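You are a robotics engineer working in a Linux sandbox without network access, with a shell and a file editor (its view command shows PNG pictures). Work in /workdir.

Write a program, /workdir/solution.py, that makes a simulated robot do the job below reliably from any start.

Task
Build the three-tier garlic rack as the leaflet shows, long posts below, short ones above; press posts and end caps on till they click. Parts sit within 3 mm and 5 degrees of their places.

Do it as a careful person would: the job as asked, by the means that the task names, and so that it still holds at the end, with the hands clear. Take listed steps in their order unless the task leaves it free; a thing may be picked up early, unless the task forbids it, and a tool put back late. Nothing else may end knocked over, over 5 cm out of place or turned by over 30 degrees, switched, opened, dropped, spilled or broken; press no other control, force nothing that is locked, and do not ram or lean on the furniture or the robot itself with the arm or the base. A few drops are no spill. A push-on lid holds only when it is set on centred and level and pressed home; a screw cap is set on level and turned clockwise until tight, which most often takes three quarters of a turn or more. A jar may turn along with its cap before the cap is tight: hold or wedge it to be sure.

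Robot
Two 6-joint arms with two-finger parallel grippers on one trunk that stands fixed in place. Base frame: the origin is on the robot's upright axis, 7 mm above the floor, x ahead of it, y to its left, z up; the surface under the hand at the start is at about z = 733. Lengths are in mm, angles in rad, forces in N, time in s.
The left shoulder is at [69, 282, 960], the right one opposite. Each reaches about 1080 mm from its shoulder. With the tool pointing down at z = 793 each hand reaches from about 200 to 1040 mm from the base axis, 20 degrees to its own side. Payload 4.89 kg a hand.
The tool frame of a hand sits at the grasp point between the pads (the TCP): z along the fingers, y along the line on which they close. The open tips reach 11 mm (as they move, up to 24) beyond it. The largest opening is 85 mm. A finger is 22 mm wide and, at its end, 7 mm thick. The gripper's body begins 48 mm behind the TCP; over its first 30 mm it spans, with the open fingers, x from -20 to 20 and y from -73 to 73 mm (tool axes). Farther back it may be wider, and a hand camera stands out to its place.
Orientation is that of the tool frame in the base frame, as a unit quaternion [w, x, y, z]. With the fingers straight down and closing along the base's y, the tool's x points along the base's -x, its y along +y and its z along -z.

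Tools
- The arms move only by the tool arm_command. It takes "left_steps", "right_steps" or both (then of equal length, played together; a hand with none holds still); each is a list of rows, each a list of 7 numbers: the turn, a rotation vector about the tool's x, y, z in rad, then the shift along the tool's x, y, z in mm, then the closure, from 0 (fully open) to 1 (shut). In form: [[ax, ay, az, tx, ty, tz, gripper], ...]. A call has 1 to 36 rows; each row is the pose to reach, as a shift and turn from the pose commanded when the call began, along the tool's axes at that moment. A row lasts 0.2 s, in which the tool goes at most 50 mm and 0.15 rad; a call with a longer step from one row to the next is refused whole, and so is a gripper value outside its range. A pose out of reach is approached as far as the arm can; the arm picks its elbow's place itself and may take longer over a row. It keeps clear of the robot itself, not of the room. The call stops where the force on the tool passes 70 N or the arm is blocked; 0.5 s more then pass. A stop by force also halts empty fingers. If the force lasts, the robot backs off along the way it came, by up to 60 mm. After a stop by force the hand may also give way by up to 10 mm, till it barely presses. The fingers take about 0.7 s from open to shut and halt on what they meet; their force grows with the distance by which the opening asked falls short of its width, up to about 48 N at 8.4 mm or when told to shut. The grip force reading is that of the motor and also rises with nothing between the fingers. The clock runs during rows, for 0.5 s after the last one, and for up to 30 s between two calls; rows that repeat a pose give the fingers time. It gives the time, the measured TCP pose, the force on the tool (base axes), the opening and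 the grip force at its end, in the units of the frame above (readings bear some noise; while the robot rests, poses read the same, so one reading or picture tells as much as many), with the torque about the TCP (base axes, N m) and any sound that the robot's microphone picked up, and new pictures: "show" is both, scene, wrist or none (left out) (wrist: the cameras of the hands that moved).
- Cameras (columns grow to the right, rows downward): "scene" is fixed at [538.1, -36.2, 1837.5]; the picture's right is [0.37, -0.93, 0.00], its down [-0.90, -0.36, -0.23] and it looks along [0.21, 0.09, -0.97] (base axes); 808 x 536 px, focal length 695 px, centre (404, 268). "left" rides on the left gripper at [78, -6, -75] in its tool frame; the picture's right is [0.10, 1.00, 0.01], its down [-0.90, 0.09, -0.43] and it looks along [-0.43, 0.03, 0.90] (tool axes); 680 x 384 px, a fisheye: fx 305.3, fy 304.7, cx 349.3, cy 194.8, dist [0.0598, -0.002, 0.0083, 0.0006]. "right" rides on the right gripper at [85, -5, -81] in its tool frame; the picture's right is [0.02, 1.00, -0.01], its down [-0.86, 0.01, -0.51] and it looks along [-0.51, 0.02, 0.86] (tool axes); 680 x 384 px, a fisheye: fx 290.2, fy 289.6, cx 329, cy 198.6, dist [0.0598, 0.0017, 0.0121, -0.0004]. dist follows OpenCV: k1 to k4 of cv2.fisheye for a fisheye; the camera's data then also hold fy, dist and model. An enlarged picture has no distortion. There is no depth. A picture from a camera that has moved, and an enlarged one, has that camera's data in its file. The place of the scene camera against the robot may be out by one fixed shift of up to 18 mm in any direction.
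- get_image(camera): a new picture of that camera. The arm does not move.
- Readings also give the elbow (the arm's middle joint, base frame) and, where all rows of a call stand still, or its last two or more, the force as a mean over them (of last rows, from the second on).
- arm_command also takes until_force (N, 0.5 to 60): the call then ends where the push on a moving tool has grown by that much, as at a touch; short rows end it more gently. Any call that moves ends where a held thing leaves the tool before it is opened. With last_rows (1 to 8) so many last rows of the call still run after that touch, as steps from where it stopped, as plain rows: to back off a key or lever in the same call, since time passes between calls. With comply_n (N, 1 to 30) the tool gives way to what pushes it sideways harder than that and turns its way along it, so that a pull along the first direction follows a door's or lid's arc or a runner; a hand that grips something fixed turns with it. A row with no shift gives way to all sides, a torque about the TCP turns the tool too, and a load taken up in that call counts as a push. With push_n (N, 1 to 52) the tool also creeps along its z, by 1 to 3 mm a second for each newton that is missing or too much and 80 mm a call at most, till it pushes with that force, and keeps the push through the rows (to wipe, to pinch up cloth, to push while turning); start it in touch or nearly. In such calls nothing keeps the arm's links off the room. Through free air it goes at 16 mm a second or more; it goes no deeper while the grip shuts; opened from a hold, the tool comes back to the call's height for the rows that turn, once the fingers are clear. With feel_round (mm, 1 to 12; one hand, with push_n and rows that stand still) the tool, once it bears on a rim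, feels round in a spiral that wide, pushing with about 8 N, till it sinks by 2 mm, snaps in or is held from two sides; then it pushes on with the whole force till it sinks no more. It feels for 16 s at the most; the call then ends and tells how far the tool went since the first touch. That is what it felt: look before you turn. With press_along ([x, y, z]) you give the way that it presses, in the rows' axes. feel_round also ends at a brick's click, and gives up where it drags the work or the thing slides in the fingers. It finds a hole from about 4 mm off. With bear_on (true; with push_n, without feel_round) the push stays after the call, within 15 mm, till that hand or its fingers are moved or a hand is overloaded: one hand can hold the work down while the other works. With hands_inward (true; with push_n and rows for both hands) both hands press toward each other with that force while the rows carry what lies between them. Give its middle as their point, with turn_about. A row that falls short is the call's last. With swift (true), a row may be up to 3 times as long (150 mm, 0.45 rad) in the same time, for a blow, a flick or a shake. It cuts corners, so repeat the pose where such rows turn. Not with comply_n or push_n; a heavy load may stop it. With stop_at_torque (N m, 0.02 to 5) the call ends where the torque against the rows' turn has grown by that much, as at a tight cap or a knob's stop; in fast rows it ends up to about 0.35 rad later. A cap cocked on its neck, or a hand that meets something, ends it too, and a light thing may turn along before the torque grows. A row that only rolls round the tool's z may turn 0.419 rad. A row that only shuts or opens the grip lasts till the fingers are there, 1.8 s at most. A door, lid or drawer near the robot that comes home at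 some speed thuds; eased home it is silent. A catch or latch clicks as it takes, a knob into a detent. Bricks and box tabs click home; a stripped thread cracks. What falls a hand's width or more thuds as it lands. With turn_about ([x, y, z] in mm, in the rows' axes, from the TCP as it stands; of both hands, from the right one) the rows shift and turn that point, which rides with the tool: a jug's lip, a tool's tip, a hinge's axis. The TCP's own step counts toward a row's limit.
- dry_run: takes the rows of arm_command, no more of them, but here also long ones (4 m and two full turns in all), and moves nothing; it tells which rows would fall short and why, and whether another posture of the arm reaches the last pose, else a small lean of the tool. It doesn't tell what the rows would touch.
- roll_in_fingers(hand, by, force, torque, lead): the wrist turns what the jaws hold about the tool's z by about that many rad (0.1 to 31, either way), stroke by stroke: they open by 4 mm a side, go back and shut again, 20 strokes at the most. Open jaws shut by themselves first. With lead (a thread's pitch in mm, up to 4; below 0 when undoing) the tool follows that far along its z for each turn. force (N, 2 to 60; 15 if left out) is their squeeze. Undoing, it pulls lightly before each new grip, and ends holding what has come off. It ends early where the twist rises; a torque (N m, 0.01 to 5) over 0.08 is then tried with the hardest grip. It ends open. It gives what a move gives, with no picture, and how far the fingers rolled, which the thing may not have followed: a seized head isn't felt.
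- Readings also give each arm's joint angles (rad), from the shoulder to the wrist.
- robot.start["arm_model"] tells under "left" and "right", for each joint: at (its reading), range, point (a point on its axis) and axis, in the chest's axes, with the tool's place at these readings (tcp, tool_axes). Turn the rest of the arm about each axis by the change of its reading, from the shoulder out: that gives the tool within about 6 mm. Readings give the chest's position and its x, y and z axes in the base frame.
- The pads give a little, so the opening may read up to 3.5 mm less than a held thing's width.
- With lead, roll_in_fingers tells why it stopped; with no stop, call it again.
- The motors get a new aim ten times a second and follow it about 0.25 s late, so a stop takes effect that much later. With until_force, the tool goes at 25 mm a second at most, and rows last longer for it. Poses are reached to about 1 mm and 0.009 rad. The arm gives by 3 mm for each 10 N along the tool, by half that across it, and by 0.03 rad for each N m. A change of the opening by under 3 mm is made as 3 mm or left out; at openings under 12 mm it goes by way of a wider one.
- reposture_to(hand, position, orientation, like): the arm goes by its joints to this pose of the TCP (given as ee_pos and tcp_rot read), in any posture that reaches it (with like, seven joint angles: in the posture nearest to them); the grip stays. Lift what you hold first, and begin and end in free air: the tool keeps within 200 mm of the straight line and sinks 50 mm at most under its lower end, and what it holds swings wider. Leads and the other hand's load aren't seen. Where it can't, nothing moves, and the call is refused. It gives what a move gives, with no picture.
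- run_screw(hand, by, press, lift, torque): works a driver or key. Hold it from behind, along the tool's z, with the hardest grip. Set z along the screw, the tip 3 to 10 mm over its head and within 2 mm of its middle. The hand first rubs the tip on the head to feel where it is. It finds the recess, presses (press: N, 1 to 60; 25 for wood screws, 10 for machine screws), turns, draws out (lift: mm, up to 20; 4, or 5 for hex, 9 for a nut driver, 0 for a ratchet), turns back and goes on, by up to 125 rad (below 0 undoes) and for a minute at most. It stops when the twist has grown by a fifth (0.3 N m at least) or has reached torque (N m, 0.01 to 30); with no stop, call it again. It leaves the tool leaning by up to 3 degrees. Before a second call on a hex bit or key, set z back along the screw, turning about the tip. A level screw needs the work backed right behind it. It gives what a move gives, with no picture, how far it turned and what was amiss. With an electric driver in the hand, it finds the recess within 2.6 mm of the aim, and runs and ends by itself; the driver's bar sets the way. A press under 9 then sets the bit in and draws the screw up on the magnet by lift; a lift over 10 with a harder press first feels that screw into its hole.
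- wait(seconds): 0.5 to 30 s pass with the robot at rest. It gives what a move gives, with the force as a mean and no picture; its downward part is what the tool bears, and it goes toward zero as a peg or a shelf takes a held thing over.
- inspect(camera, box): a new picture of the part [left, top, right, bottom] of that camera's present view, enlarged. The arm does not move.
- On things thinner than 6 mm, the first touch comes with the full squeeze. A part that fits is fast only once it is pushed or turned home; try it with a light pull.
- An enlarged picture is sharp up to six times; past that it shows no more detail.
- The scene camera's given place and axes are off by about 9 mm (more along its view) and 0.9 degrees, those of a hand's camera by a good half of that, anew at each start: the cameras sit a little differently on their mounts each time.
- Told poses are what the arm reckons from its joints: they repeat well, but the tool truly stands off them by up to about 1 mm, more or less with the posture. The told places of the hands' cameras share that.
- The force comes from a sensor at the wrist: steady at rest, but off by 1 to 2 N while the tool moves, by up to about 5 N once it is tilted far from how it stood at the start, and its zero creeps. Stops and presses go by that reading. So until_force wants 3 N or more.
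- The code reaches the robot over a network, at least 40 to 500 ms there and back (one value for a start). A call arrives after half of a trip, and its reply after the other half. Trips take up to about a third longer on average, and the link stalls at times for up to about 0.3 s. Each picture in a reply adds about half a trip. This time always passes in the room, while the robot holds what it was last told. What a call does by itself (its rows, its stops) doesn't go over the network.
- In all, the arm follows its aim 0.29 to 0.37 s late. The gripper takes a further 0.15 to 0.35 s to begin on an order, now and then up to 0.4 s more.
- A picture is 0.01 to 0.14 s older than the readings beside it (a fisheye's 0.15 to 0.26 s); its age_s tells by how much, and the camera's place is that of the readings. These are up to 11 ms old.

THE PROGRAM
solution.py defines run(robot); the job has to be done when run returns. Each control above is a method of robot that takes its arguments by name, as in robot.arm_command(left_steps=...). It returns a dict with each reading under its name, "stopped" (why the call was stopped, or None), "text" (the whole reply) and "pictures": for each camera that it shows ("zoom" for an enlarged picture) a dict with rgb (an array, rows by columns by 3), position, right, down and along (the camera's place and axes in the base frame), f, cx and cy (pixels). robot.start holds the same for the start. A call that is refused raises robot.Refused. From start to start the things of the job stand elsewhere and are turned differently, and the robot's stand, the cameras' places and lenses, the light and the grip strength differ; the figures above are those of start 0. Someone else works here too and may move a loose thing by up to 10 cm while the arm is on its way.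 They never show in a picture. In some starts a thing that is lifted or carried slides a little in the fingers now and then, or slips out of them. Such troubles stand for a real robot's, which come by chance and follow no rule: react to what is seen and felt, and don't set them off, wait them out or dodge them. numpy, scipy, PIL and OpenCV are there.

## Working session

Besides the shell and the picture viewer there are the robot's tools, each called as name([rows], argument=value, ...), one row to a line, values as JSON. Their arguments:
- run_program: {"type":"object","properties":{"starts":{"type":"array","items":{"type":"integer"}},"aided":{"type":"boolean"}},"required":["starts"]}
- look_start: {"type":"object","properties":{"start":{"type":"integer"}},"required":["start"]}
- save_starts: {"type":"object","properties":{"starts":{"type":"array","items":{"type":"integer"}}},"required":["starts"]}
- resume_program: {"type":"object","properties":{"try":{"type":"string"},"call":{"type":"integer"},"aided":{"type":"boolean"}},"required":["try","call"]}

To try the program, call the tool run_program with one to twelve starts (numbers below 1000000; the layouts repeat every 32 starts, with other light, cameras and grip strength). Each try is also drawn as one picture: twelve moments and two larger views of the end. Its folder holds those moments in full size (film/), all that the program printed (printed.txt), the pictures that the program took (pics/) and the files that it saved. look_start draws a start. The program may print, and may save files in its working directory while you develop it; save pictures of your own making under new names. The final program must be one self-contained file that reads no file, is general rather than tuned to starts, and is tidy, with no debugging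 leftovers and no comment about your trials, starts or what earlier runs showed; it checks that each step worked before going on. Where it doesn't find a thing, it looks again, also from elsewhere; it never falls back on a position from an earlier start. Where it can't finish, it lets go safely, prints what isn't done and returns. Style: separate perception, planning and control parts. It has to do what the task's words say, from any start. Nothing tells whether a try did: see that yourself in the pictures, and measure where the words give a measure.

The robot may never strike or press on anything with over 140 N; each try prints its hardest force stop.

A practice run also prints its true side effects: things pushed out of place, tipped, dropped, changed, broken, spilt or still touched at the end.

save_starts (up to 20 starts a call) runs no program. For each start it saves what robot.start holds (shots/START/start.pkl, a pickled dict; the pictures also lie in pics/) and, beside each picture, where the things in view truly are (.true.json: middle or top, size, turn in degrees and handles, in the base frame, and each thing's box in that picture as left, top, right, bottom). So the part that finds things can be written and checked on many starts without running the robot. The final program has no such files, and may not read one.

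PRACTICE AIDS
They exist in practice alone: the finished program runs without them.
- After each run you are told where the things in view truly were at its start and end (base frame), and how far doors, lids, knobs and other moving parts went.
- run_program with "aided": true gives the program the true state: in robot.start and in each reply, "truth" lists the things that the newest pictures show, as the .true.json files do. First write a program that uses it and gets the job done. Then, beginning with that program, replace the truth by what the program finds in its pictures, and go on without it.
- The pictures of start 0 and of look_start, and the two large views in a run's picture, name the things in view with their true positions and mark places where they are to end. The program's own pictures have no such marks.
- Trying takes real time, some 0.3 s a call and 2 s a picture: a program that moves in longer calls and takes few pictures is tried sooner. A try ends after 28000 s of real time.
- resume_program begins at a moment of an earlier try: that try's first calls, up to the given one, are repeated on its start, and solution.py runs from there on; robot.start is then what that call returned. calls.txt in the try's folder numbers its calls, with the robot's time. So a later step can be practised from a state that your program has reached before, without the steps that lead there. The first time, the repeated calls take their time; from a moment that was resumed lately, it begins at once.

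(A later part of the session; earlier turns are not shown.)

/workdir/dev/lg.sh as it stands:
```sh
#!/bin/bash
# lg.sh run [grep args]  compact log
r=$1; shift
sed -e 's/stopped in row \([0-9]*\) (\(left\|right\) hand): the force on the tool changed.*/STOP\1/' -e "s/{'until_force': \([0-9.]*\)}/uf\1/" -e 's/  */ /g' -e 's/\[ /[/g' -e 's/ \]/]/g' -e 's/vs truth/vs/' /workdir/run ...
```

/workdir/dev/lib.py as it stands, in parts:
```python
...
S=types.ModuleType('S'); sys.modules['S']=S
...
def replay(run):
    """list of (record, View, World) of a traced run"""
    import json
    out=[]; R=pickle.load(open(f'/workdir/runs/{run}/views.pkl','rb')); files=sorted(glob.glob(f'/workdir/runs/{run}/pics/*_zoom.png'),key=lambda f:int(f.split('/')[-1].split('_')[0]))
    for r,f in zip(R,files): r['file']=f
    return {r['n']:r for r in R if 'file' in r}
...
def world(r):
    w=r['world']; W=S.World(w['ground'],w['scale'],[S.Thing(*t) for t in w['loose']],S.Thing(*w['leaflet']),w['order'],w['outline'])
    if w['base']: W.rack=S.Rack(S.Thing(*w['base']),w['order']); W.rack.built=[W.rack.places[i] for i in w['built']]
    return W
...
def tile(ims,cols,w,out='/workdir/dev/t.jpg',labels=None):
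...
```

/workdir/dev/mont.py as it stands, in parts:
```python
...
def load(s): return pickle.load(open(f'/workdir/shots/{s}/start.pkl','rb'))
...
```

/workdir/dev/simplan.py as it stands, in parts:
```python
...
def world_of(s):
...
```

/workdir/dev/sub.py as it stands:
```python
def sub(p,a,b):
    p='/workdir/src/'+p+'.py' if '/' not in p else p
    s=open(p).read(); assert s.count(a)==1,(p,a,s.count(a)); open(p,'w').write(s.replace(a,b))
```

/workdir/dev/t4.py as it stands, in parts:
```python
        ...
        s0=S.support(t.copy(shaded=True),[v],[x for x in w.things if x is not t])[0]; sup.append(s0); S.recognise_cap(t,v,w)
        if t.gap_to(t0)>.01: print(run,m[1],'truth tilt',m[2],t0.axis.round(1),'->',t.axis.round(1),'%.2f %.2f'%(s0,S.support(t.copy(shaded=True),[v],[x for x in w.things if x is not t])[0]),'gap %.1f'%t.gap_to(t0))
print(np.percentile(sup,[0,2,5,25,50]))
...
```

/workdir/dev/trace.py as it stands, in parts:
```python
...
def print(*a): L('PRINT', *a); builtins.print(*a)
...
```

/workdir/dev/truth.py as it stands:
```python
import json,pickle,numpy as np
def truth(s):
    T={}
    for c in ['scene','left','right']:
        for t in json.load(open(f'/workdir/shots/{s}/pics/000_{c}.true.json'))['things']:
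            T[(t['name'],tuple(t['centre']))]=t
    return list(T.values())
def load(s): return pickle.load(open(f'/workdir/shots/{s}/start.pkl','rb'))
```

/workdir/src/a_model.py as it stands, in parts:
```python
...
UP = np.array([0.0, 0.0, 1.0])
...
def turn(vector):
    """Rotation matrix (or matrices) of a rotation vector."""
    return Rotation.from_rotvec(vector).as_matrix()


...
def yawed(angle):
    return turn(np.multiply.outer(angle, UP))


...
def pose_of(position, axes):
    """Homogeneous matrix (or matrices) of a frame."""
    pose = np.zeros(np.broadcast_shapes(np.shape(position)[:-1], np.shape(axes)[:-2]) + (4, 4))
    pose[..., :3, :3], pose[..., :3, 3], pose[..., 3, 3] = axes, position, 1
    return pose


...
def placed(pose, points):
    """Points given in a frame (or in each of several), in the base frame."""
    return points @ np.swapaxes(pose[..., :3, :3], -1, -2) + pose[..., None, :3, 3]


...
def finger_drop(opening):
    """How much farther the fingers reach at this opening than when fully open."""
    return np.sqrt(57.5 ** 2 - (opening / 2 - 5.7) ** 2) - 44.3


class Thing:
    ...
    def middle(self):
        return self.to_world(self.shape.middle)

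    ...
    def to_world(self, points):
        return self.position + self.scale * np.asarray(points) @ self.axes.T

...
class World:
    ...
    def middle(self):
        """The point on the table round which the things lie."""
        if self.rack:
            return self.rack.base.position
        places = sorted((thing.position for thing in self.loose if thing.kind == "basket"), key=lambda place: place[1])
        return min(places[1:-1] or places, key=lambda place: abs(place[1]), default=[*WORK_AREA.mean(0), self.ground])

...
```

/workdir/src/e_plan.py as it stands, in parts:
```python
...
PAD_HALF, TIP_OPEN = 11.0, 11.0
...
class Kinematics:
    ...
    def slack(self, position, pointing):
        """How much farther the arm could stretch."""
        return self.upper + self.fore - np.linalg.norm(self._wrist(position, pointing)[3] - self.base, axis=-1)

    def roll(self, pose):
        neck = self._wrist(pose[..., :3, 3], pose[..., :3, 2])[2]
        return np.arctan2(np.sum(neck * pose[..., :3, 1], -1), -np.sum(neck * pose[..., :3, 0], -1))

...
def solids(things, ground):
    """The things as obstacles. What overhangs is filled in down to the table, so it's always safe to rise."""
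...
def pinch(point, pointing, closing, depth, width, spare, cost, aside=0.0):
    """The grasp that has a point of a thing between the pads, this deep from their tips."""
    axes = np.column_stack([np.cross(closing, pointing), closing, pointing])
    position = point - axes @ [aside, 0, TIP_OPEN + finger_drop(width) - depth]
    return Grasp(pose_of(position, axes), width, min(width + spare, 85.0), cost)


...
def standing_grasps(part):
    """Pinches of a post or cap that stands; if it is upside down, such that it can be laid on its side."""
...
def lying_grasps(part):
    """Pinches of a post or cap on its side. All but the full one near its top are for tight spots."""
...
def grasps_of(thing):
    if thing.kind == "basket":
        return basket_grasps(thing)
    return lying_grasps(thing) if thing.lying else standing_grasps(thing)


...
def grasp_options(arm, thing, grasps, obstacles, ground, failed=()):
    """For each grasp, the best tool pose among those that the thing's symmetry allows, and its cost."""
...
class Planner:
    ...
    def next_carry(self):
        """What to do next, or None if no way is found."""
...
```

```bash
cd /workdir/dev && cat simplan.py | head -80; cat mkstuck.py; cat finish.py; python - <<'E'
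from lib import *
R=replay('020_start236'); print(list(R)[:12])
ims=[]
for n in list(R)[:9]:
    r=R[n]
    if n in (19,20) or r['cam']=='scene': ims.append(cv2.imread(r['file']))
tile(ims,2,700)
E
```

```text
from lib import *
from truth import *
import sys
def world_of(s):
    T=truth(s); d=load(s); things=from_truth(T); sc=things[0].scale; z=things[0].position[2]
    v=S.View('scene',d['pictures']['scene'],np.zeros(6))
    B=[t for t in things if t.kind=='basket']
    bb=[b.copy() for b in B]; a=S.Adjustment(bb,[v],np.full(7,1e-5),calibrate=True); a.spread[a.slots['world']]=1e-5; a.run(55).run(5)
    for t in T:
        if t['name']!='leaflet' and t['tilt']>30:
            c=[S.lying_part(t['name'],t['centre'],h,z,sc) for h in np.radians(np.arange(0,360,7.5))]
            sco=[S.Outline(p,v).best_shift(2)[1] for p in c]; things.append(c[int(np.argmax(sco))])
    sheet,order=S.read_leaflet(v,z,B)
    pts=np.vstack([t.balls()[0][:,:2] for t in things])
    w=S.World(z,sc,things,sheet,order,S.ConvexHull(pts).equations)
    arms={}
    for a in S.SIDES:
        p=d['pictures'][a]; q=d[a+'_tcp_rot']; tool=S.pose_of(d[a+'_ee_pos'],S.Rotation.from_quat([*q[1:],q[0]]).as_matrix())
        arms[a]=S.Kinematics(d['arm_model'][a],np.array(d['chest position']),np.linalg.inv(tool)@S.pose_of(p['position'],np.column_stack([p['right'],p['down'],p['along']])))
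    return w,arms
def sim(s,verbose=False,jitter=None):
    w,arms=world_of(s); P=S.Planner(arms,w); t0=time.time()
    w.rack=P.choose_site(); g=[t for t in w.loose if t.colour==w.order[0]][0]; t1=time.time()
    out=['%d site %s->%s'%(s,g.position[:2].round(),w.rack.base.position[:2].round())]
    if np.allclose(g.pose,w.rack.base.pose): w.loose.remove(g); w.rack.built.append(w.rack.base)
    at={a:S.park_pose(arms[a],np.array([500,0,1800.])) for a in arms}; last=None; n=0
    while w.rack.open_places() and n<40:
        if jitter: jitter(w,n)
        c=P.next_carry(); n+=1
        if not c: out.append('STUCK '+w.rack.open_places()[0].name); break
        k=arms[c.side]; seat=c.goal in w.rack.places; flag=''
        if last and last!=c.side:
            if not S.find_route(arms[last],at[last],S.park_pose(arms[last],np.array([500,0,1800.])),arms[last].hand_balls(36),S.solids(w.things,w.ground),w.ground): flag+='!P'
            at[last]=S.park_pose(arms[last],np.array([500,0,1800.]))
        if not S.find_route(k,at[c.side],c.pick,k.hand_balls(c.grasp.opening),S.solids(w.things,w.ground),w.ground): flag+='!A'
        w.loose.remove(c.thing); hb=k.hand_balls(c.grasp.width); tb=c.thing.balls()
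        body=np.vstack([hb[0],S.placed(np.linalg.inv(c.pick),tb[0])]),np.append(hb[1],tb[1])
        if not S.find_route(k,c.pick,c.place,body,S.solids(w.things,w.ground),w.ground): flag+='!C'
        (w.rack.built if seat else w.loose).append(c.goal); at[c.side]=c.place; last=c.side
        out.append('%s%s%s%d/%.1f%s'%('' if seat else '*',c.thing.name[0],c.side[0].upper(),round(np.degrees(np.arccos(min(1,-c.place[2,2])))),c.cost,flag))
    print(' '.join(out),'n=%d t=%.0f+%.0f'%(n,t1-t0,time.time()-t1),flush=True)
if __name__=='__main__':
    for s in map(int,sys.argv[1:]): sim(s)
from simplan import *
for run in sys.argv[1:]:
    s=int(run.split('start')[1]); R=replay(run); w=world(R[list(R)[-1]]); arms=world_of(s%32)[1]
    pickle.dump((w,arms),open(f'/workdir/dev/cases/stuck_{s}.pkl','wb'))
from lib import *
def finish(w,arms,P=None):
    P=P or S.Planner(arms,w); out=[]
    for n in range(40):
        for seat in w.rack.open_places():
            b=w.basket(seat.colour) if seat.kind=='basket' else None
            if b and b.gap_to(seat)<=S.SEATED: w.loose.remove(b); w.rack.built.append(seat)
        if not w.rack.open_places(): return True,out
        c=P.next_carry()
        if not c: return False,out+['STUCK']
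        out.append(apply(w,c))
    return False,out+['LOOP']
def apply(w,c):
    if c.thing in w.rack.built:
        d=(c.goal.position-c.thing.position)[:2].round(); w.rack.follow(c.thing,c.goal); return 'SLIDE%s'%d
    w.loose.remove(c.thing); seat=c.goal in w.rack.places and c.thing.kind!='basket'
    (w.rack.built if seat else w.loose).append(c.goal if seat else c.goal.copy())
    return '%s%s%s%d/%.1f'%('' if c.goal in w.rack.places else '*',c.thing.name[0],c.side[0].upper(),round(np.degrees(np.arccos(min(1,-c.place[2,2])))),c.cost)
if __name__=='__main__':
    for f in sorted(glob.glob((sys.argv[1:] or ['cases'])[0]+'/stuck_*')):
        t0=time.time(); ok,out=finish(*pickle.load(open(f,'rb'))); print(f,ok,' '.join(out),'%.0fs'%(time.time()-t0),flush=True)
[3, 5, 7, 9, 13, 15, 17, 19, 25, 27, 29, 31]
```

View /workdir/dev/t.jpg

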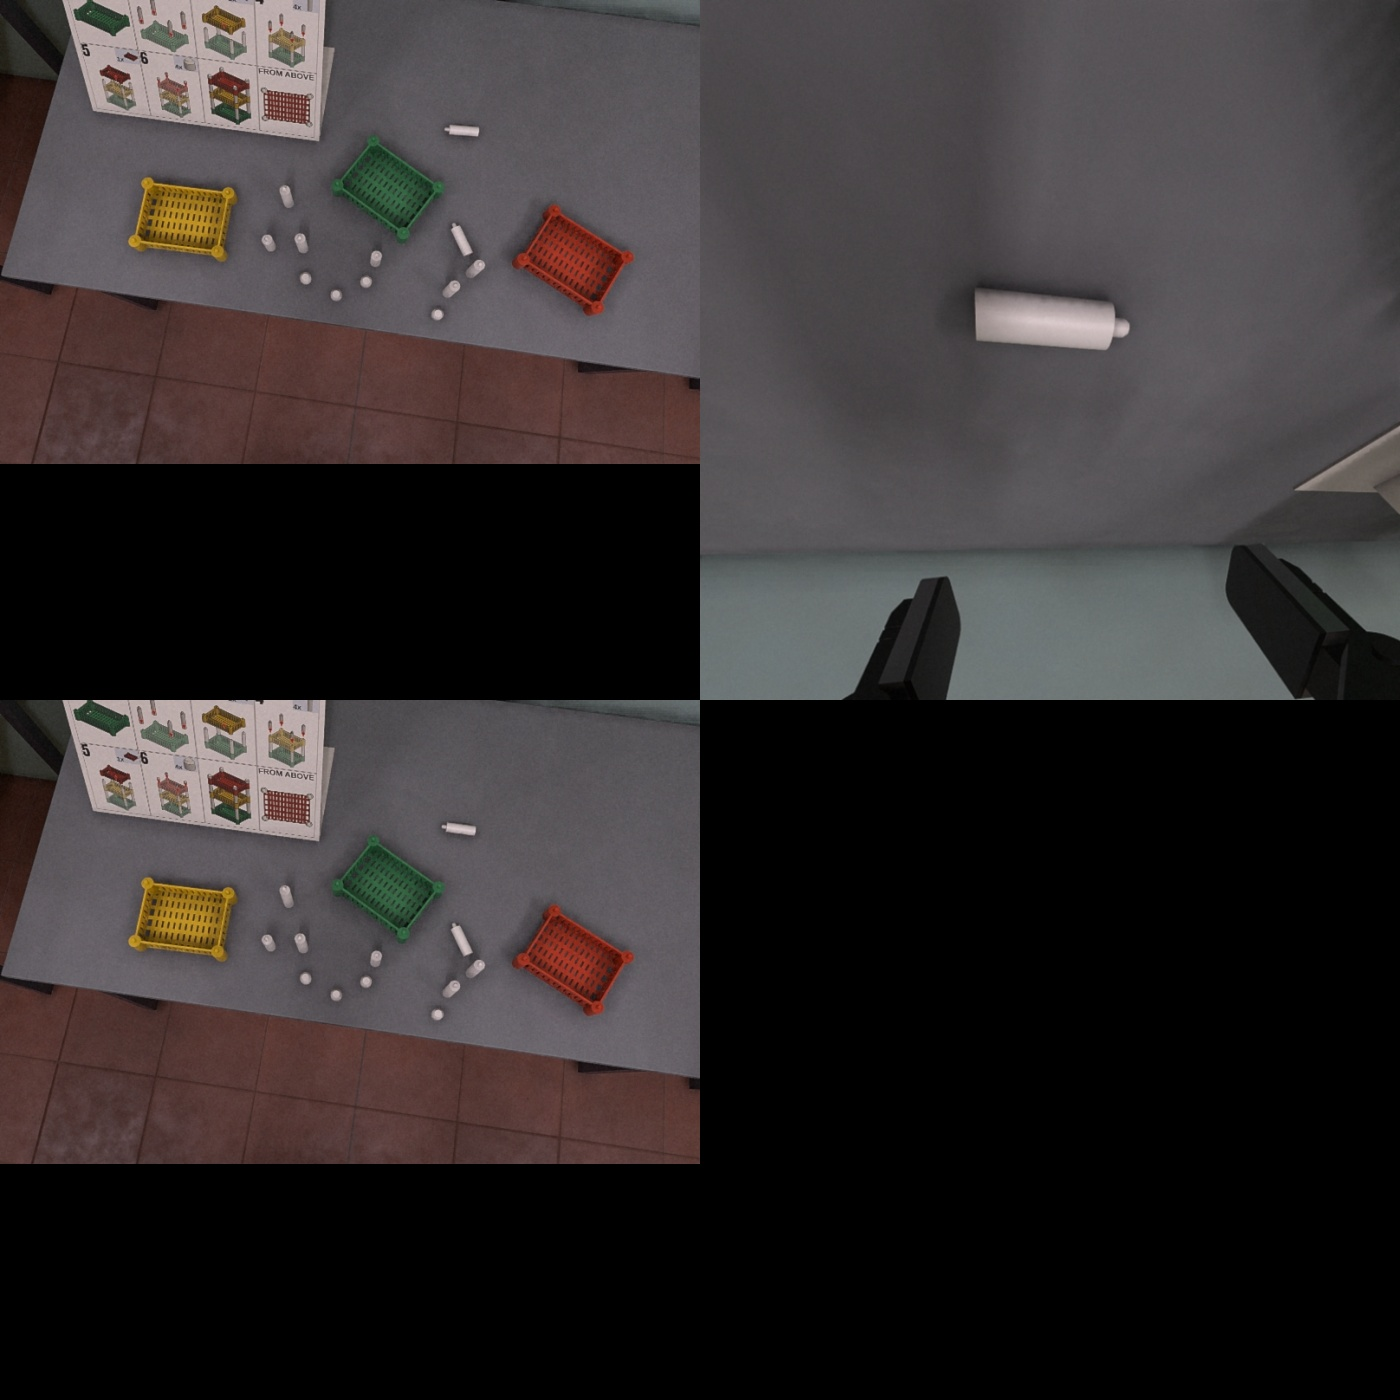

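```bash
cd /workdir/dev && for r in 011_start12 019_start204 020_start204; do echo == $r; W=200 ./lg.sh $r | grep -A8 -m1 -E "CARRY right short post \[ ?10" ; done; python - <<'E'
from simplan import *
R=replay('020_start236'); w=world(R[19]); arms=world_of(12)[1]
t=[t for t in w.loose if t.lying and t.middle[0]>1000][0]
print(t.middle,t.axis,w.ground,w.scale)
k=arms['right']; G=S.grasps_of(t)
P,C=S.grasp_options(k,t,G,S.solids([o for o in w.things if o is not t],w.ground),w.ground)
for g,p,c in zip(G,P,C):
    if np.isfinite(c): print('%.2f %.2f'%(g.cost,c),round(g.width,1),p[:3,3],p[:3,2],'closing·axis',round(p[:3,1]@t.axis,3),'slack',k.slack(p[:3,3],p[:3,2]).round(), k.slack(p[:3,3]+[0,0,115],p[:3,2]).round(), 'ends in tool',S.placed(np.linalg.inv(p),t.to_world([[0,0,0],[0,0,69.9]])).round(1).tolist(), S.finger_drop(g.width)+11)
w=world(R[41] if 41 in R else R[43]); t=[t for t in w.loose if t.lying and t.middle[0]>1000][0]; print(t.middle,t.axis)
E
```

```text
== 011_start12
[108 292] CARRY right short post [1066. -117. 748.] -> [872. -140. 748.] aside lean 40/11 camz -0.2 cost 3.7
[110 298] refit short post True d [0.8 -1.5 0.] tilt [2. 0. -0.] gap 1.8 sup [0.97 1.] vs [0.2 0. 1.3] tilt 90
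[111 304] cmd r uf6.0 [1063.8, -120.0, 762.5] F [1.4, 0.8, -0.4] w 85.1 
[114 314] held short post d [-1. 0.1 -0.1] tilt [-0. -2. -0.] sup [0.9 0.93] vs [-0.1 0.2 0.8] tilt 90
[114 314] aim [840.97 -135.85 762.33] w 66.0
[116 318] cmd r uf6.0 [841.2, -135.9, 762.9] F [0.4, 0.8, 1.2] w 66.0 STOP6
[119 322] refit short post True d [0.5 1.4 0.] tilt [0. -3. 0.] gap 1.4 sup [0.96 1.] vs [0.5 0.3 0.8] tilt 90
[119 322] CARRY left short post [841. -139. 748.] -> [997. 45. 896.] seat lean 40/50 camz -0.8 cost 0.3
[123 339] refit short post True d [-0. 0.4 0.] tilt [0. -0. -0.] gap 0.4 sup [1. 1.] vs [0.5 0.6 0.8] tilt 90
== 019_start204
[216 618] CARRY right short post [1066. -119. 749.] -> [917. -170. 749.] aside lean 40/11 camz -0.2 cost 3.5
[218 625] refit short post True d [-0.6 0. -0.] tilt [6. 1. -0.] gap 0.6 sup [0.93 1.] vs [-1. -0. 2.4] tilt 90
[219 631] cmd r uf6.0 [1063.5, -119.4, 763.7] F [0.8, 0.3, -0.4] w 85.1 
[221 636] take failed: widths [85.1, 58.8, 85.1] wanted 64.9
[221 636] PRINT Looking again: the fingers didn't close on the short post.
[239 691] rack True d [0.4 -0.1 -0.1] rot [-1. -1. 2.] sup [0.96 5.16] vs [-0.4 -0.7 0.7] tilt 0
[239 691] stock 2s 7 missing {} new []
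[239 691] PRINT Looking again: no way is found to go on.
[256 747] rack True d [-0. 0. -0.] rot [-1. -1. 0.] sup [0.97 5.19] vs [-0.5 -0.6 0.6] tilt 0
== 020_start204
[17 53] CARRY right short post [1066. -119. 749.] -> [968. -223. 748.] aside lean 40/11 camz -0.2 cost 3.4
[19 78] refit short post True d [-0.2 -0.4 -0.] tilt [6. 1. -0.] gap 0.5 sup [0.98 1.] vs [-0.6 -0.3 2.] tilt 90
[20 84] cmd r uf6.0 [1062.9, -119.8, 761.0] F [-0.6, 0.8, -0.8] w 85.1 
[23 92] held short post d [-1. -0.1 -1.3] tilt [0. 0. 1.] sup [0.96 0.94] vs [-0.9 -0.9 1.1] tilt 89
[23 92] aim [948.21 -197.71 761.98] w 65.9
[25 96] cmd r uf6.0 [948.3, -197.6, 762.1] F [0.4, -0.3, 0.9] w 65.9 STOP6
[28 100] refit short post True d [1.8 1.2 0.] tilt [-15. -15. 0.] gap 2.3 sup [1. 1.] vs [0.3 -0.3 1.1] tilt 90
[28 100] CARRY left long post [747. -156. 783.] -> [993. 43. 778.] seat lean 30/30 camz -0.5 cost 0.4
[31 114] refit long post True d [-1.1 0. -0.] tilt [-0. 0. 0.] gap 1.1 sup [0.85 0.78] vs [-1.4 -0.7 -0.] tilt 0
[1065.831 -117.586  748.994] [-0.15   0.989  0.   ] 739.4403040708237 0.929093723596439
2.20 1.82 64.8 [1062.98  -118.628  761.866] [ 0.572  0.209 -0.793] closing·axis -0.98 slack 4.0 5.0 ends in tool [[-10.5, 31.7, 8.1], [-0.3, -31.7, 16.0]] 17.632055019589934
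2.20 0.99 64.8 [1062.98  -118.628  761.866] [ 0.572  0.209 -0.793] closing·axis 0.98 slack 4.0 5.0 ends in tool [[10.5, -31.7, 8.1], [0.3, 31.7, 16.0]] 17.632055019589934
2.20 2.03 64.8 [1062.256 -118.193  761.291] [ 0.615  0.178 -0.768] closing·axis -0.98 slack 9.0 12.0 ends in tool [[-11.0, 31.7, 9.0], [0.7, -31.7, 14.5]] 17.632055019589934
2.20 1.26 64.8 [1062.256 -118.193  761.291] [ 0.615  0.178 -0.768] closing·axis 0.98 slack 9.0 12.0 ends in tool [[11.0, -31.7, 9.0], [-0.7, 31.7, 14.5]] 17.632055019589934
2.00 1.06 64.8 [1062.24  -118.13   761.289] [ 0.636  0.096 -0.766] closing·axis 1.0 slack 7.0 10.0 ends in tool [[5.1, -32.4, 11.8], [5.1, 32.4, 11.8]] 17.632055019589934
[1068.461 -111.312  748.994] [-0.089  0.996  0.   ]
```

```bash
cd /workdir/dev && python - <<'E'
from sub import sub
sub('e_plan','''        grasps += [pinch(part.length / 2 * UP, turn([skew, 0, 0]) @ yawed(lean)[:, 0], flip * turn([skew, 0, 0]) @ UP,
                         depth, part.length, 18, 2 + abs(skew), (depth - PAD_HALF) * flip * np.sign(lean))
                   for skew in ((0,) if part.kind == "cap" else (-0.2, 0, 0.2)) for flip in (-1, 1)]
    return grasps
''','''        for skew in (0,) if part.kind == "cap" else (-0.27, -0.17, 0, 0.17, 0.27):
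            point, axes = [0, np.sign(skew) * part.radius / 3, part.length / 2], turn([skew, 0, 0]) @ yawed(lean)
            grasps += [pinch(point, axes[:, 0], flip * axes[:, 2], depth, part.length, 18, 2 + 8 * skew ** 2,
                             (depth - PAD_HALF) * flip * np.sign(lean)) for flip in (-1, 1)]
    return grasps
''')
E
python mkstuck.py 020_start236; python - <<'E'
from simplan import *
R=replay('020_start236'); arms=world_of(12)[1]
d=load(12); print(d['arm_model']['right']['range'])
for n in (19,[k for k in R if k>40][0],[k for k in R if k>195][0],list(R)[-1]):
    w=world(R[n]); 
    t=[t for t in w.loose if t.lying and t.middle[0]>1000][0]
    print(n,t.middle,t.axis,w.ground,w.scale,[(o.name,o.middle.round().tolist()) for o in w.loose])
    k=arms['right']; G=S.grasps_of(t)
    P,C=S.grasp_options(k,t,G,S.solids([o for o in w.things if o is not t],w.ground),w.ground)
    for g,p,c in zip(G,P,C):
        if np.isfinite(c): print('  %.2f %.2f'%(g.cost,c),round(g.width,1),p[:3,2],'closing·axis',round(p[:3,1]@t.axis,3),'slack',k.slack(p[:3,3],p[:3,2]).round(), 'roll',k.roll(p).round(2), 'ends in tool',S.placed(np.linalg.inv(p),t.to_world([[0,0,0],[0,0,69.9]])).round(1).tolist())
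    P=S.Planner(arms,w); t0=time.time(); c=P.next_carry(); print(c and (c.thing.name,c.goal.middle,c.cost),time.time()-t0)
E
```

```text
[[-2.96706, 2.96706], [-1.65806, 1.95477], [0.0, 0.0], [0.03491, 2.86234], [-1.15192, 4.76475], [-2.96706, 2.96706], [-3.05433, 3.05433]]
19 [1065.831 -117.586  748.994] [-0.15   0.989  0.   ] 739.4403040708237 0.929093723596439 [('yellow basket', [764.0, 353.0, 764.0]), ('red basket', [856.0, -364.0, 764.0]), ('long post', [846.0, 175.0, 784.0]), ('long post', [766.0, 126.0, 784.0]), ('long post', [793.0, -189.0, 784.0]), ('long post', [747.0, -155.0, 784.0]), ('short post', [772.0, -12.0, 772.0]), ('short post', [851.0, -158.0, 749.0]), ('short post', [1066.0, -118.0, 749.0]), ('short post', [755.0, 186.0, 772.0]), ('cap', [711.0, 106.0, 749.0]), ('cap', [731.0, -4.0, 749.0]), ('cap', [694.0, 44.0, 749.0]), ('cap', [703.0, -144.0, 749.0])]
  2.58 1.70 64.8 [ 0.604  0.206 -0.77 ] closing·axis -0.964 slack 6.0 roll 2.88 ends in tool [[-15.7, 30.4, 6.8], [-0.0, -32.0, 14.1]]
  2.58 1.19 64.8 [ 0.604  0.206 -0.77 ] closing·axis 0.964 slack 6.0 roll -0.26 ends in tool [[15.7, -30.4, 6.8], [0.0, 32.0, 14.1]]
  2.23 2.15 64.8 [ 0.619  0.166 -0.768] closing·axis -0.986 slack 6.0 roll 2.98 ends in tool [[-12.9, 31.4, 8.1], [-2.9, -32.4, 12.8]]
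  2.23 1.26 64.8 [ 0.619  0.166 -0.768] closing·axis 0.986 slack 6.0 roll -0.16 ends in tool [[12.9, -31.4, 8.1], [2.9, 32.4, 12.8]]
  2.00 1.06 64.8 [ 0.636  0.096 -0.766] closing·axis 1.0 slack 7.0 roll 0.01 ends in tool [[5.1, -32.4, 11.8], [5.1, 32.4, 11.8]]
  2.23 1.86 64.8 [ 0.64   0.025 -0.768] closing·axis -0.986 slack 6.0 roll -2.96 ends in tool [[2.6, 31.4, 15.4], [-7.3, -32.4, 10.7]]
('short post', array([ 945.   , -200.   ,  748.753]), np.float64(3.0768163180417205)) 7.8211424350738525
43 [1068.461 -111.312  748.994] [-0.089  0.996  0.   ] 739.4403040708237 0.929093723596439 [('yellow basket', [764.0, 353.0, 764.0]), ('red basket', [856.0, -363.0, 764.0]), ('long post', [846.0, 175.0, 784.0]), ('long post', [766.0, 125.0, 784.0]), ('long post', [793.0, -189.0, 784.0]), ('long post', [747.0, -155.0, 784.0]), ('short post', [772.0, -12.0, 772.0]), ('short post', [851.0, -158.0, 749.0]), ('short post', [1068.0, -111.0, 749.0]), ('short post', [755.0, 186.0, 772.0]), ('cap', [711.0, 106.0, 749.0]), ('cap', [730.0, -4.0, 749.0]), ('cap', [694.0, 44.0, 749.0]), ('cap', [702.0, -143.0, 749.0])]
('long post', array([992.702,  43.82 , 822.6  ]), np.float64(0.3736792291090229)) 1.602931022644043
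206 [1068.578 -111.324  748.994] [-0.079  0.997  0.   ] 739.4403040708237 0.929093723596439 [('red basket', [856.0, -363.0, 764.0]), ('short post', [1069.0, -111.0, 749.0]), ('cap', [711.0, 106.0, 749.0]), ('cap', [730.0, -4.0, 749.0]), ('cap', [694.0, 44.0, 749.0]), ('cap', [702.0, -144.0, 749.0])]
  2.23 2.19 64.8 [ 0.763 -0.07  -0.643] closing·axis -0.986 slack 7.0 roll -2.93 ends in tool [[0.0, 31.4, 18.6], [-7.0, -32.4, 10.2]]
('short post', array([ 855.   , -110.   ,  748.753]), np.float64(4.438916395500445)) 7.963222503662109
341 [1067.989 -111.315  748.994] [-0.085  0.996  0.   ] 739.4403040708237 0.929093723596439 [('red basket', [856.0, -364.0, 764.0]), ('short post', [1068.0, -111.0, 749.0]), ('cap', [711.0, 106.0, 749.0]), ('cap', [731.0, -3.0, 749.0]), ('cap', [694.0, 44.0, 749.0]), ('cap', [703.0, -143.0, 749.0])]
  2.23 2.18 64.8 [ 0.763 -0.065 -0.643] closing·axis -0.986 slack 8.0 roll -2.94 ends in tool [[0.0, 31.4, 18.6], [-7.0, -32.4, 10.2]]
('short post', array([ 855.   , -110.   ,  748.753]), np.float64(4.430102315802564)) 7.749409437179565
```

```bash
cd /workdir/dev && python - <<'E'
from sub import sub
sub('e_plan','''    for lean in np.radians(np.arange(-50, 51, 12.5)) if part.kind != "long post" else ():
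        depth = (part.radius - 1.5) / (np.cos(lean) + abs(np.sin(lean))) if lean else 3.5
        for skew in (0,) if part.kind == "cap" else (-0.27, -0.17, 0, 0.17, 0.27):
            point, axes = [0, np.sign(skew) * part.radius / 3, part.length / 2], turn([skew, 0, 0]) @ yawed(lean)
            grasps += [pinch(point, axes[:, 0], flip * axes[:, 2], depth, part.length, 18, 2 + 8 * skew ** 2,
                             (depth - PAD_HALF) * flip * np.sign(lean)) for flip in (-1, 1)]
    return grasps
''','''    return grasps


def end_grasps(part):
    """Pinches of a lying part's two ends between corners of the pads, square or a little askew."""
    grasps, depth = [], (part.radius - 1.5) / np.sqrt(2)
    for lean in np.radians([*range(-51, -38, 3), *range(39, 52, 3)]) if part.kind != "long post" else ():
        for skew in (0,) if part.kind == "cap" else (-0.27, -0.17, 0, 0.17, 0.27):
            point, axes = [0, np.sign(skew) * part.radius / 3, part.length / 2], turn([skew, 0, 0]) @ yawed(lean)
            grasps += [pinch(point, axes[:, 0], flip * axes[:, 2], depth, part.length, 18, 2 + 8 * skew ** 2,
                             (depth - PAD_HALF) * flip * np.sign(lean)) for flip in (-1, 1)]
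    return grasps
''')
sub('e_plan','''    return lying_grasps(thing) if thing.lying else standing_grasps(thing)''','''    return lying_grasps(thing) + end_grasps(thing) if thing.lying else standing_grasps(thing)''')
E
cat > t236.py <<'E'
from simplan import *
R=replay('020_start236'); arms=world_of(12)[1]
import json
for n in (19,[k for k in R if k>40][0],[k for k in R if k>195][0],list(R)[-1]):
    w=world(R[n]); 
    r=R[19]; p=r['pic']; arms['right'].camera=np.linalg.inv(r['arms']['right'][0])@S.pose_of(p['position'],np.column_stack([p['right'],p['down'],p['along']])); 
    t=[t for t in w.loose if t.lying and t.middle[0]>1000][0]
    print(n,t.middle,t.axis,arms['right'].camera[:3,3])
    k=arms['right']; G=S.grasps_of(t)
    P,C=S.grasp_options(k,t,G,S.solids([o for o in w.things if o is not t],w.ground),w.ground)
    for g,p,c in zip(G,P,C):
        if np.isfinite(c): print('  %.2f %.2f'%(g.cost,c),round(g.width,1),p[:3,2],'closing·axis',round(p[:3,1]@t.axis,3),'slack',k.slack(p[:3,3],p[:3,2]).round(), 'roll',k.roll(p).round(2), 'ends in tool',S.placed(np.linalg.inv(p),t.to_world([[0,0,0],[0,0,69.9]])).round(1).tolist())
    P=S.Planner(arms,w); t0=time.time(); c=P.next_carry(); print(c and (c.thing.name,c.goal.middle,c.cost),time.time()-t0)
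E
python t236.py
```

```text
19 [1065.831 -117.586  748.994] [-0.15   0.989  0.   ] [ 75.044  -5.661 -75.83 ]
  2.23 2.38 64.8 [ 0.669 -0.013 -0.743] closing·axis -0.986 slack 7.0 roll -2.98 ends in tool [[0.9, 31.4, 17.8], [-7.3, -32.4, 10.5]]
  2.23 2.08 64.8 [ 0.597  0.198 -0.777] closing·axis -0.986 slack 4.0 roll 3.0 ends in tool [[-12.1, 31.4, 6.7], [-3.6, -32.4, 13.6]]
  2.23 1.12 64.8 [ 0.597  0.198 -0.777] closing·axis 0.986 slack 4.0 roll -0.14 ends in tool [[12.1, -31.4, 6.7], [3.6, 32.4, 13.6]]
  2.00 0.94 64.8 [ 0.622  0.094 -0.777] closing·axis 1.0 slack 5.0 roll 0.01 ends in tool [[5.5, -32.4, 12.1], [5.5, 32.4, 12.1]]
('short post', array([ 945.   , -200.   ,  748.753]), np.float64(2.9591022832721166)) 7.18583083152771
43 [1068.461 -111.312  748.994] [-0.089  0.996  0.   ] [ 75.044  -5.661 -75.83 ]
('long post', array([992.702,  43.82 , 822.6  ]), np.float64(0.3736792291090229)) 1.566591739654541
206 [1068.578 -111.324  748.994] [-0.079  0.997  0.   ] [ 75.044  -5.661 -75.83 ]
  2.58 1.32 64.8 [ 0.698  0.254 -0.669] closing·axis -0.964 slack 15.0 roll 2.99 ends in tool [[-13.3, 30.4, 3.5], [-1.7, -32.0, 16.3]]
  2.23 1.58 64.8 [ 0.74  -0.067 -0.669] closing·axis -0.986 slack 5.0 roll -2.93 ends in tool [[0.2, 31.4, 18.5], [-7.1, -32.4, 10.3]]
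  2.58 1.38 64.8 [ 0.664  0.242 -0.707] closing·axis -0.964 slack 11.0 roll 2.99 ends in tool [[-13.7, 30.4, 3.9], [-1.5, -32.0, 16.1]]
  2.58 1.73 64.8 [ 0.629  0.229 -0.743] closing·axis -0.964 slack 6.0 roll 2.98 ends in tool [[-14.1, 30.4, 4.3], [-1.3, -32.0, 15.9]]
('short post', array([900.   , -80.   , 748.753]), np.float64(3.838215749391819)) 7.622208595275879
341 [1067.989 -111.315  748.994] [-0.085  0.996  0.   ] [ 75.044  -5.661 -75.83 ]
  2.58 1.26 64.8 [ 0.697  0.258 -0.669] closing·axis -0.964 slack 15.0 roll 2.99 ends in tool [[-13.3, 30.4, 3.5], [-1.7, -32.0, 16.3]]
  2.23 1.53 64.8 [ 0.74  -0.063 -0.669] closing·axis -0.986 slack 6.0 roll -2.93 ends in tool [[0.2, 31.4, 18.5], [-7.1, -32.4, 10.3]]
  2.58 1.33 64.8 [ 0.663  0.246 -0.707] closing·axis -0.964 slack 11.0 roll 2.98 ends in tool [[-13.7, 30.4, 3.9], [-1.5, -32.0, 16.1]]
  2.58 1.66 64.8 [ 0.627  0.233 -0.743] closing·axis -0.964 slack 6.0 roll 2.98 ends in tool [[-14.1, 30.4, 4.3], [-1.3, -32.0, 15.9]]
('short post', array([900.   , -80.   , 748.753]), np.float64(3.7953149759869587)) 7.555856466293335
```

```bash
cd /workdir/dev && python - <<'E'
from lib import *
from truth import *
for s in list(range(32))+[44,76,108]:
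    T=truth(s); b=[t for t in T if 'basket' in t['name']][0]; sc=b['size'][0]/188
    for t in T:
        if t['name']!='leaflet' and t['tilt']>30: print(s,round(sc*10.05,2),round(t['centre'][2]-b['foot_top_z'][0],2),np.round(np.array(t['foot_top_z'])-b['foot_top_z'][0],1),t['tilt'],t['centre'],t['size'])
E
grep -n "def lying_part" -A8 ../src/c_find.py; grep -n "vs" trace.py | head
```

```text
2 10.69 10.0 [ 0. 20.] 90 [977.0, -109.0, 741.0] [21.0, 20.0, 74.0]
11 10.64 10.0 [ 0. 20.] 90 [926.0, -279.0, 756.0] [21.0, 20.0, 74.0]
12 9.36 9.0 [ 0. 18.] 90 [851.0, -159.0, 747.0] [19.0, 18.0, 65.0]
12 9.36 9.0 [ 0. 18.] 90 [1067.0, -119.0, 747.0] [19.0, 18.0, 65.0]
14 10.1 9.0 [ 0. 19.] 90 [784.0, -179.0, 743.0] [20.0, 19.0, 70.0]
16 10.05 9.0 [ 0. 19.] 90 [776.0, -305.0, 747.0] [20.0, 19.0, 70.0]
17 10.16 9.0 [ 0. 19.] 90 [867.0, -293.0, 753.0] [20.0, 19.0, 71.0]
18 9.41 9.0 [ 0. 18.] 90 [686.0, -256.0, 747.0] [19.0, 18.0, 65.0]
18 9.41 9.0 [ 0. 18.] 90 [807.0, -265.0, 747.0] [19.0, 18.0, 65.0]
24 10.32 9.0 [ 0. 19.] 90 [706.0, -46.0, 744.0] [21.0, 20.0, 72.0]
26 10.69 10.0 [ 0. 20.] 90 [734.0, -183.0, 759.0] [21.0, 20.0, 75.0]
26 10.69 10.0 [ 0. 20.] 90 [879.0, -77.0, 759.0] [21.0, 20.0, 75.0]
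28 10.53 10.0 [ 0. 20.] 90 [660.0, -196.0, 743.0] [21.0, 20.0, 73.0]
30 9.52 9.0 [ 0. 18.] 90 [701.0, -100.0, 744.0] [19.0, 18.0, 66.0]
30 9.52 9.0 [ 0. 18.] 90 [879.0, -112.0, 744.0] [19.0, 18.0, 66.0]
30 9.52 9.0 [ 0. 18.] 90 [994.0, -90.0, 744.0] [19.0, 18.0, 66.0]
44 9.36 9.0 [ 0. 18.] 90 [851.0, -159.0, 747.0] [19.0, 18.0, 65.0]
44 9.36 9.0 [ 0. 18.] 90 [1067.0, -119.0, 747.0] [19.0, 18.0, 65.0]
76 9.36 9.0 [ 0. 18.] 90 [851.0, -159.0, 747.0] [19.0, 18.0, 65.0]
76 9.36 9.0 [ 0. 18.] 90 [1067.0, -119.0, 747.0] [19.0, 18.0, 65.0]
108 9.36 9.0 [ 0. 18.] 90 [851.0, -159.0, 747.0] [19.0, 18.0, 65.0]
108 9.36 9.0 [ 0. 18.] 90 [1067.0, -119.0, 747.0] [19.0, 18.0, 65.0]
114:def lying_part(kind, middle, heading, ground, scale):
115-    """A post or cap on its side, its top toward the heading."""
116-    part = Thing(kind, [0, 0, 0], yawed(heading) @ turn([0, np.pi / 2, 0]), scale)
117-    part.position = np.array([*middle[:2], ground + part.radius]) - part.middle
118-    return part
119-
120-
121-def cap_postures(middle, ground, scale):
122-    """A cap upright, upside down and on its side with any heading."""
26:    return 'vs truth %s tilt %s' % ((t.middle - x['centre']).round(1), x['tilt'])
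```

```bash
cd /workdir && for r in runs/01[1-9]_* runs/020_*; do [ -f $r/log.txt ] && grep -H "rack False" $r/log.txt | cut -c1-170; done | grep -v 020_start197; W=200 dev/lg.sh 020_start234 -E "CARRY|PRINT|DROP|stock|take failed" | tail -60
```

```text
runs/017_start153/log.txt:[74 210]   rack False d [0. 0. 0.] rot [0. 0. 0.] sup [0. 0.] vs truth [-0.   0.4  0.9] tilt 0
runs/019_start194/log.txt:[134 367]   rack False d [0. 0. 0.] rot [0. 0. 0.] sup [0.06 5.13] vs truth [-12.8 -34.9   0.1] tilt 0
runs/019_start215/log.txt:[82 211]   rack False d [0. 0. 0.] rot [0. 0. 0.] sup [0.02 5.6 ] vs truth [ 10.4 -24.9   0.2] tilt 0
runs/020_start226/log.txt:[77 242]   rack False d [0. 0. 0.] rot [0. 0. 0.] sup [0.03 6.5 ] vs truth [ 8.3 20.5 -0.1] tilt 0
[100 261] CARRY right long post [702. -142. 741.] -> [802. -103. 771.] seat lean 30/60 camz -0.9 cost 4.7
[116 306] CARRY left red basket [858. 305. 756.] -> [883. -52. 850.] seat lean 20/20 camz -0.3 cost 0.1
[129 340] CARRY left short post [855. 69. 764.] -> [965. -3. 890.] seat lean 30/30 camz -0.5 cost 0.5
[144 374] CARRY right short post [735. -65. 764.] -> [957. -114. 890.] seat lean 20/20 camz -0.3 cost 0.1
[150 395] DROP short post at [948. -113. 924.]
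[151 400] PRINT Looking again: the short post slipped out of the fingers.
[167 449] stock 6s 7 missing {} new [('short post', array([854., -207., 741.]), array([-0.91, 0.42, 0.]))]
[167 449] CARRY right short post [854. -207. 741.] -> [956. -115. 890.] seat lean 30/60 camz -0.9 cost 0.6
[184 492] CARRY right short post [675. -115. 764.] -> [803. -102. 890.] seat lean 0/0 camz -0.0 cost 0.0
[200 524] CARRY left short post [800. 173. 764.] -> [813. 9. 890.] seat lean 0/0 camz 0.0 cost 0.0
[205 542] DROP short post at [801. 163. 856.]
[206 546] PRINT Looking again: the short post slipped out of the fingers.
[224 596] stock 4s 7 missing {} new [('short post', array([839., 191., 741.]), array([0.71, 0.71, 0.]))]
[224 596] CARRY left short post [839. 191. 741.] -> [813. 9. 890.] seat lean 30/60 camz -0.9 cost 0.6
[241 645] CARRY right yellow basket [794. -320. 756.] -> [885. -52. 946.] seat lean 10/10 camz -0.2 cost 0.0
[254 679] CARRY left cap [752. -122. 741.] -> [966. -3. 985.] seat lean 40/40 camz -0.6 cost 0.8
[270 719] CARRY right cap [725. 132. 741.] -> [957. -116. 986.] seat lean 30/30 camz -0.5 cost 0.4
[276 741] DROP cap at [754. 102. 938.]
[277 746] PRINT Looking again: the cap slipped out of the fingers.
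[293 796] stock 6s 7 missing {'cap': 1} new []
[304 840] stock 9s 11 missing {'cap': 1} new []
[314 879] stock 12s 15 missing {'cap': 1} new []
[314 879] CARRY right cap [798. -198. 741.] -> [805. -102. 986.] seat lean 10/10 camz -0.2 cost 0.1
[319 905] take failed: widths [36.4, 0.0, 36.8] wanted 20.6
[319 905] PRINT Looking again: the fingers didn't close on the cap.
[335 955] stock 8s 7 missing {'cap': 1} new [('cap', array([791., -252., 741.]), array([-0., -0., 1.]))]
[347 1002] stock 9s 11 missing {'cap': 1} new []
[357 1040] stock 13s 15 missing {'cap': 1} new []
[357 1040] CARRY right cap [791. -252. 741.] -> [805. -102. 986.] seat lean 10/10 camz -0.2 cost 0.1
[373 1084] CARRY left cap [704. 7. 741.] -> [814. 10. 986.] seat lean 10/10 camz -0.2 cost 0.1
[390 1123] PRINT Looking again: no way is found to go on.
[407 1174] stock 6s 7 missing {'cap': 1} new []
[418 1218] stock 10s 11 missing {'cap': 1} new []
[428 1257] stock 12s 15 missing {'cap': 1} new []
[428 1257] PRINT Looking again: no way is found to go on.
[444 1318] stock 6s 7 missing {'cap': 1} new []
[455 1361] stock 8s 11 missing {'cap': 1} new []
[465 1398] stock 12s 15 missing {'cap': 1} new []
[465 1398] PRINT Looking again: no way is found to go on.
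[482 1460] stock 5s 7 missing {'cap': 1} new []
[493 1503] stock 9s 11 missing {'cap': 1} new []
[503 1540] stock 13s 15 missing {'cap': 1} new []
[503 1540] PRINT Looking again: no way is found to go on.
[520 1602] stock 6s 7 missing {'cap': 1} new []
[531 1646] stock 9s 11 missing {'cap': 1} new []
[541 1684] stock 12s 15 missing {'cap': 1} new []
[541 1684] PRINT Looking again: no way is found to go on.
[557 1744] stock 6s 7 missing {'cap': 1} new []
[569 1789] stock 10s 11 missing {'cap': 1} new []
[579 1829] stock 15s 15 missing {'cap': 1} new []
[579 1829] PRINT Looking again: no way is found to go on.
[595 1892] stock 7s 7 missing {'cap': 1} new []
[607 1938] stock 11s 11 missing {'cap': 1} new []
[617 1978] stock 13s 15 missing {'cap': 1} new []
[617 1978] PRINT Looking again: no way is found to go on.
[633 2040] stock 6s 7 missing {'cap': 1} new []
[644 2083] stock 9s 11 missing {'cap': 1} new []
[654 2122] stock 16s 15 missing {'cap': 1} new []
[654 2122] PRINT Looking again: no way is found to go on.
[655 2142] PRINT Not done: a cap isn't on.
```

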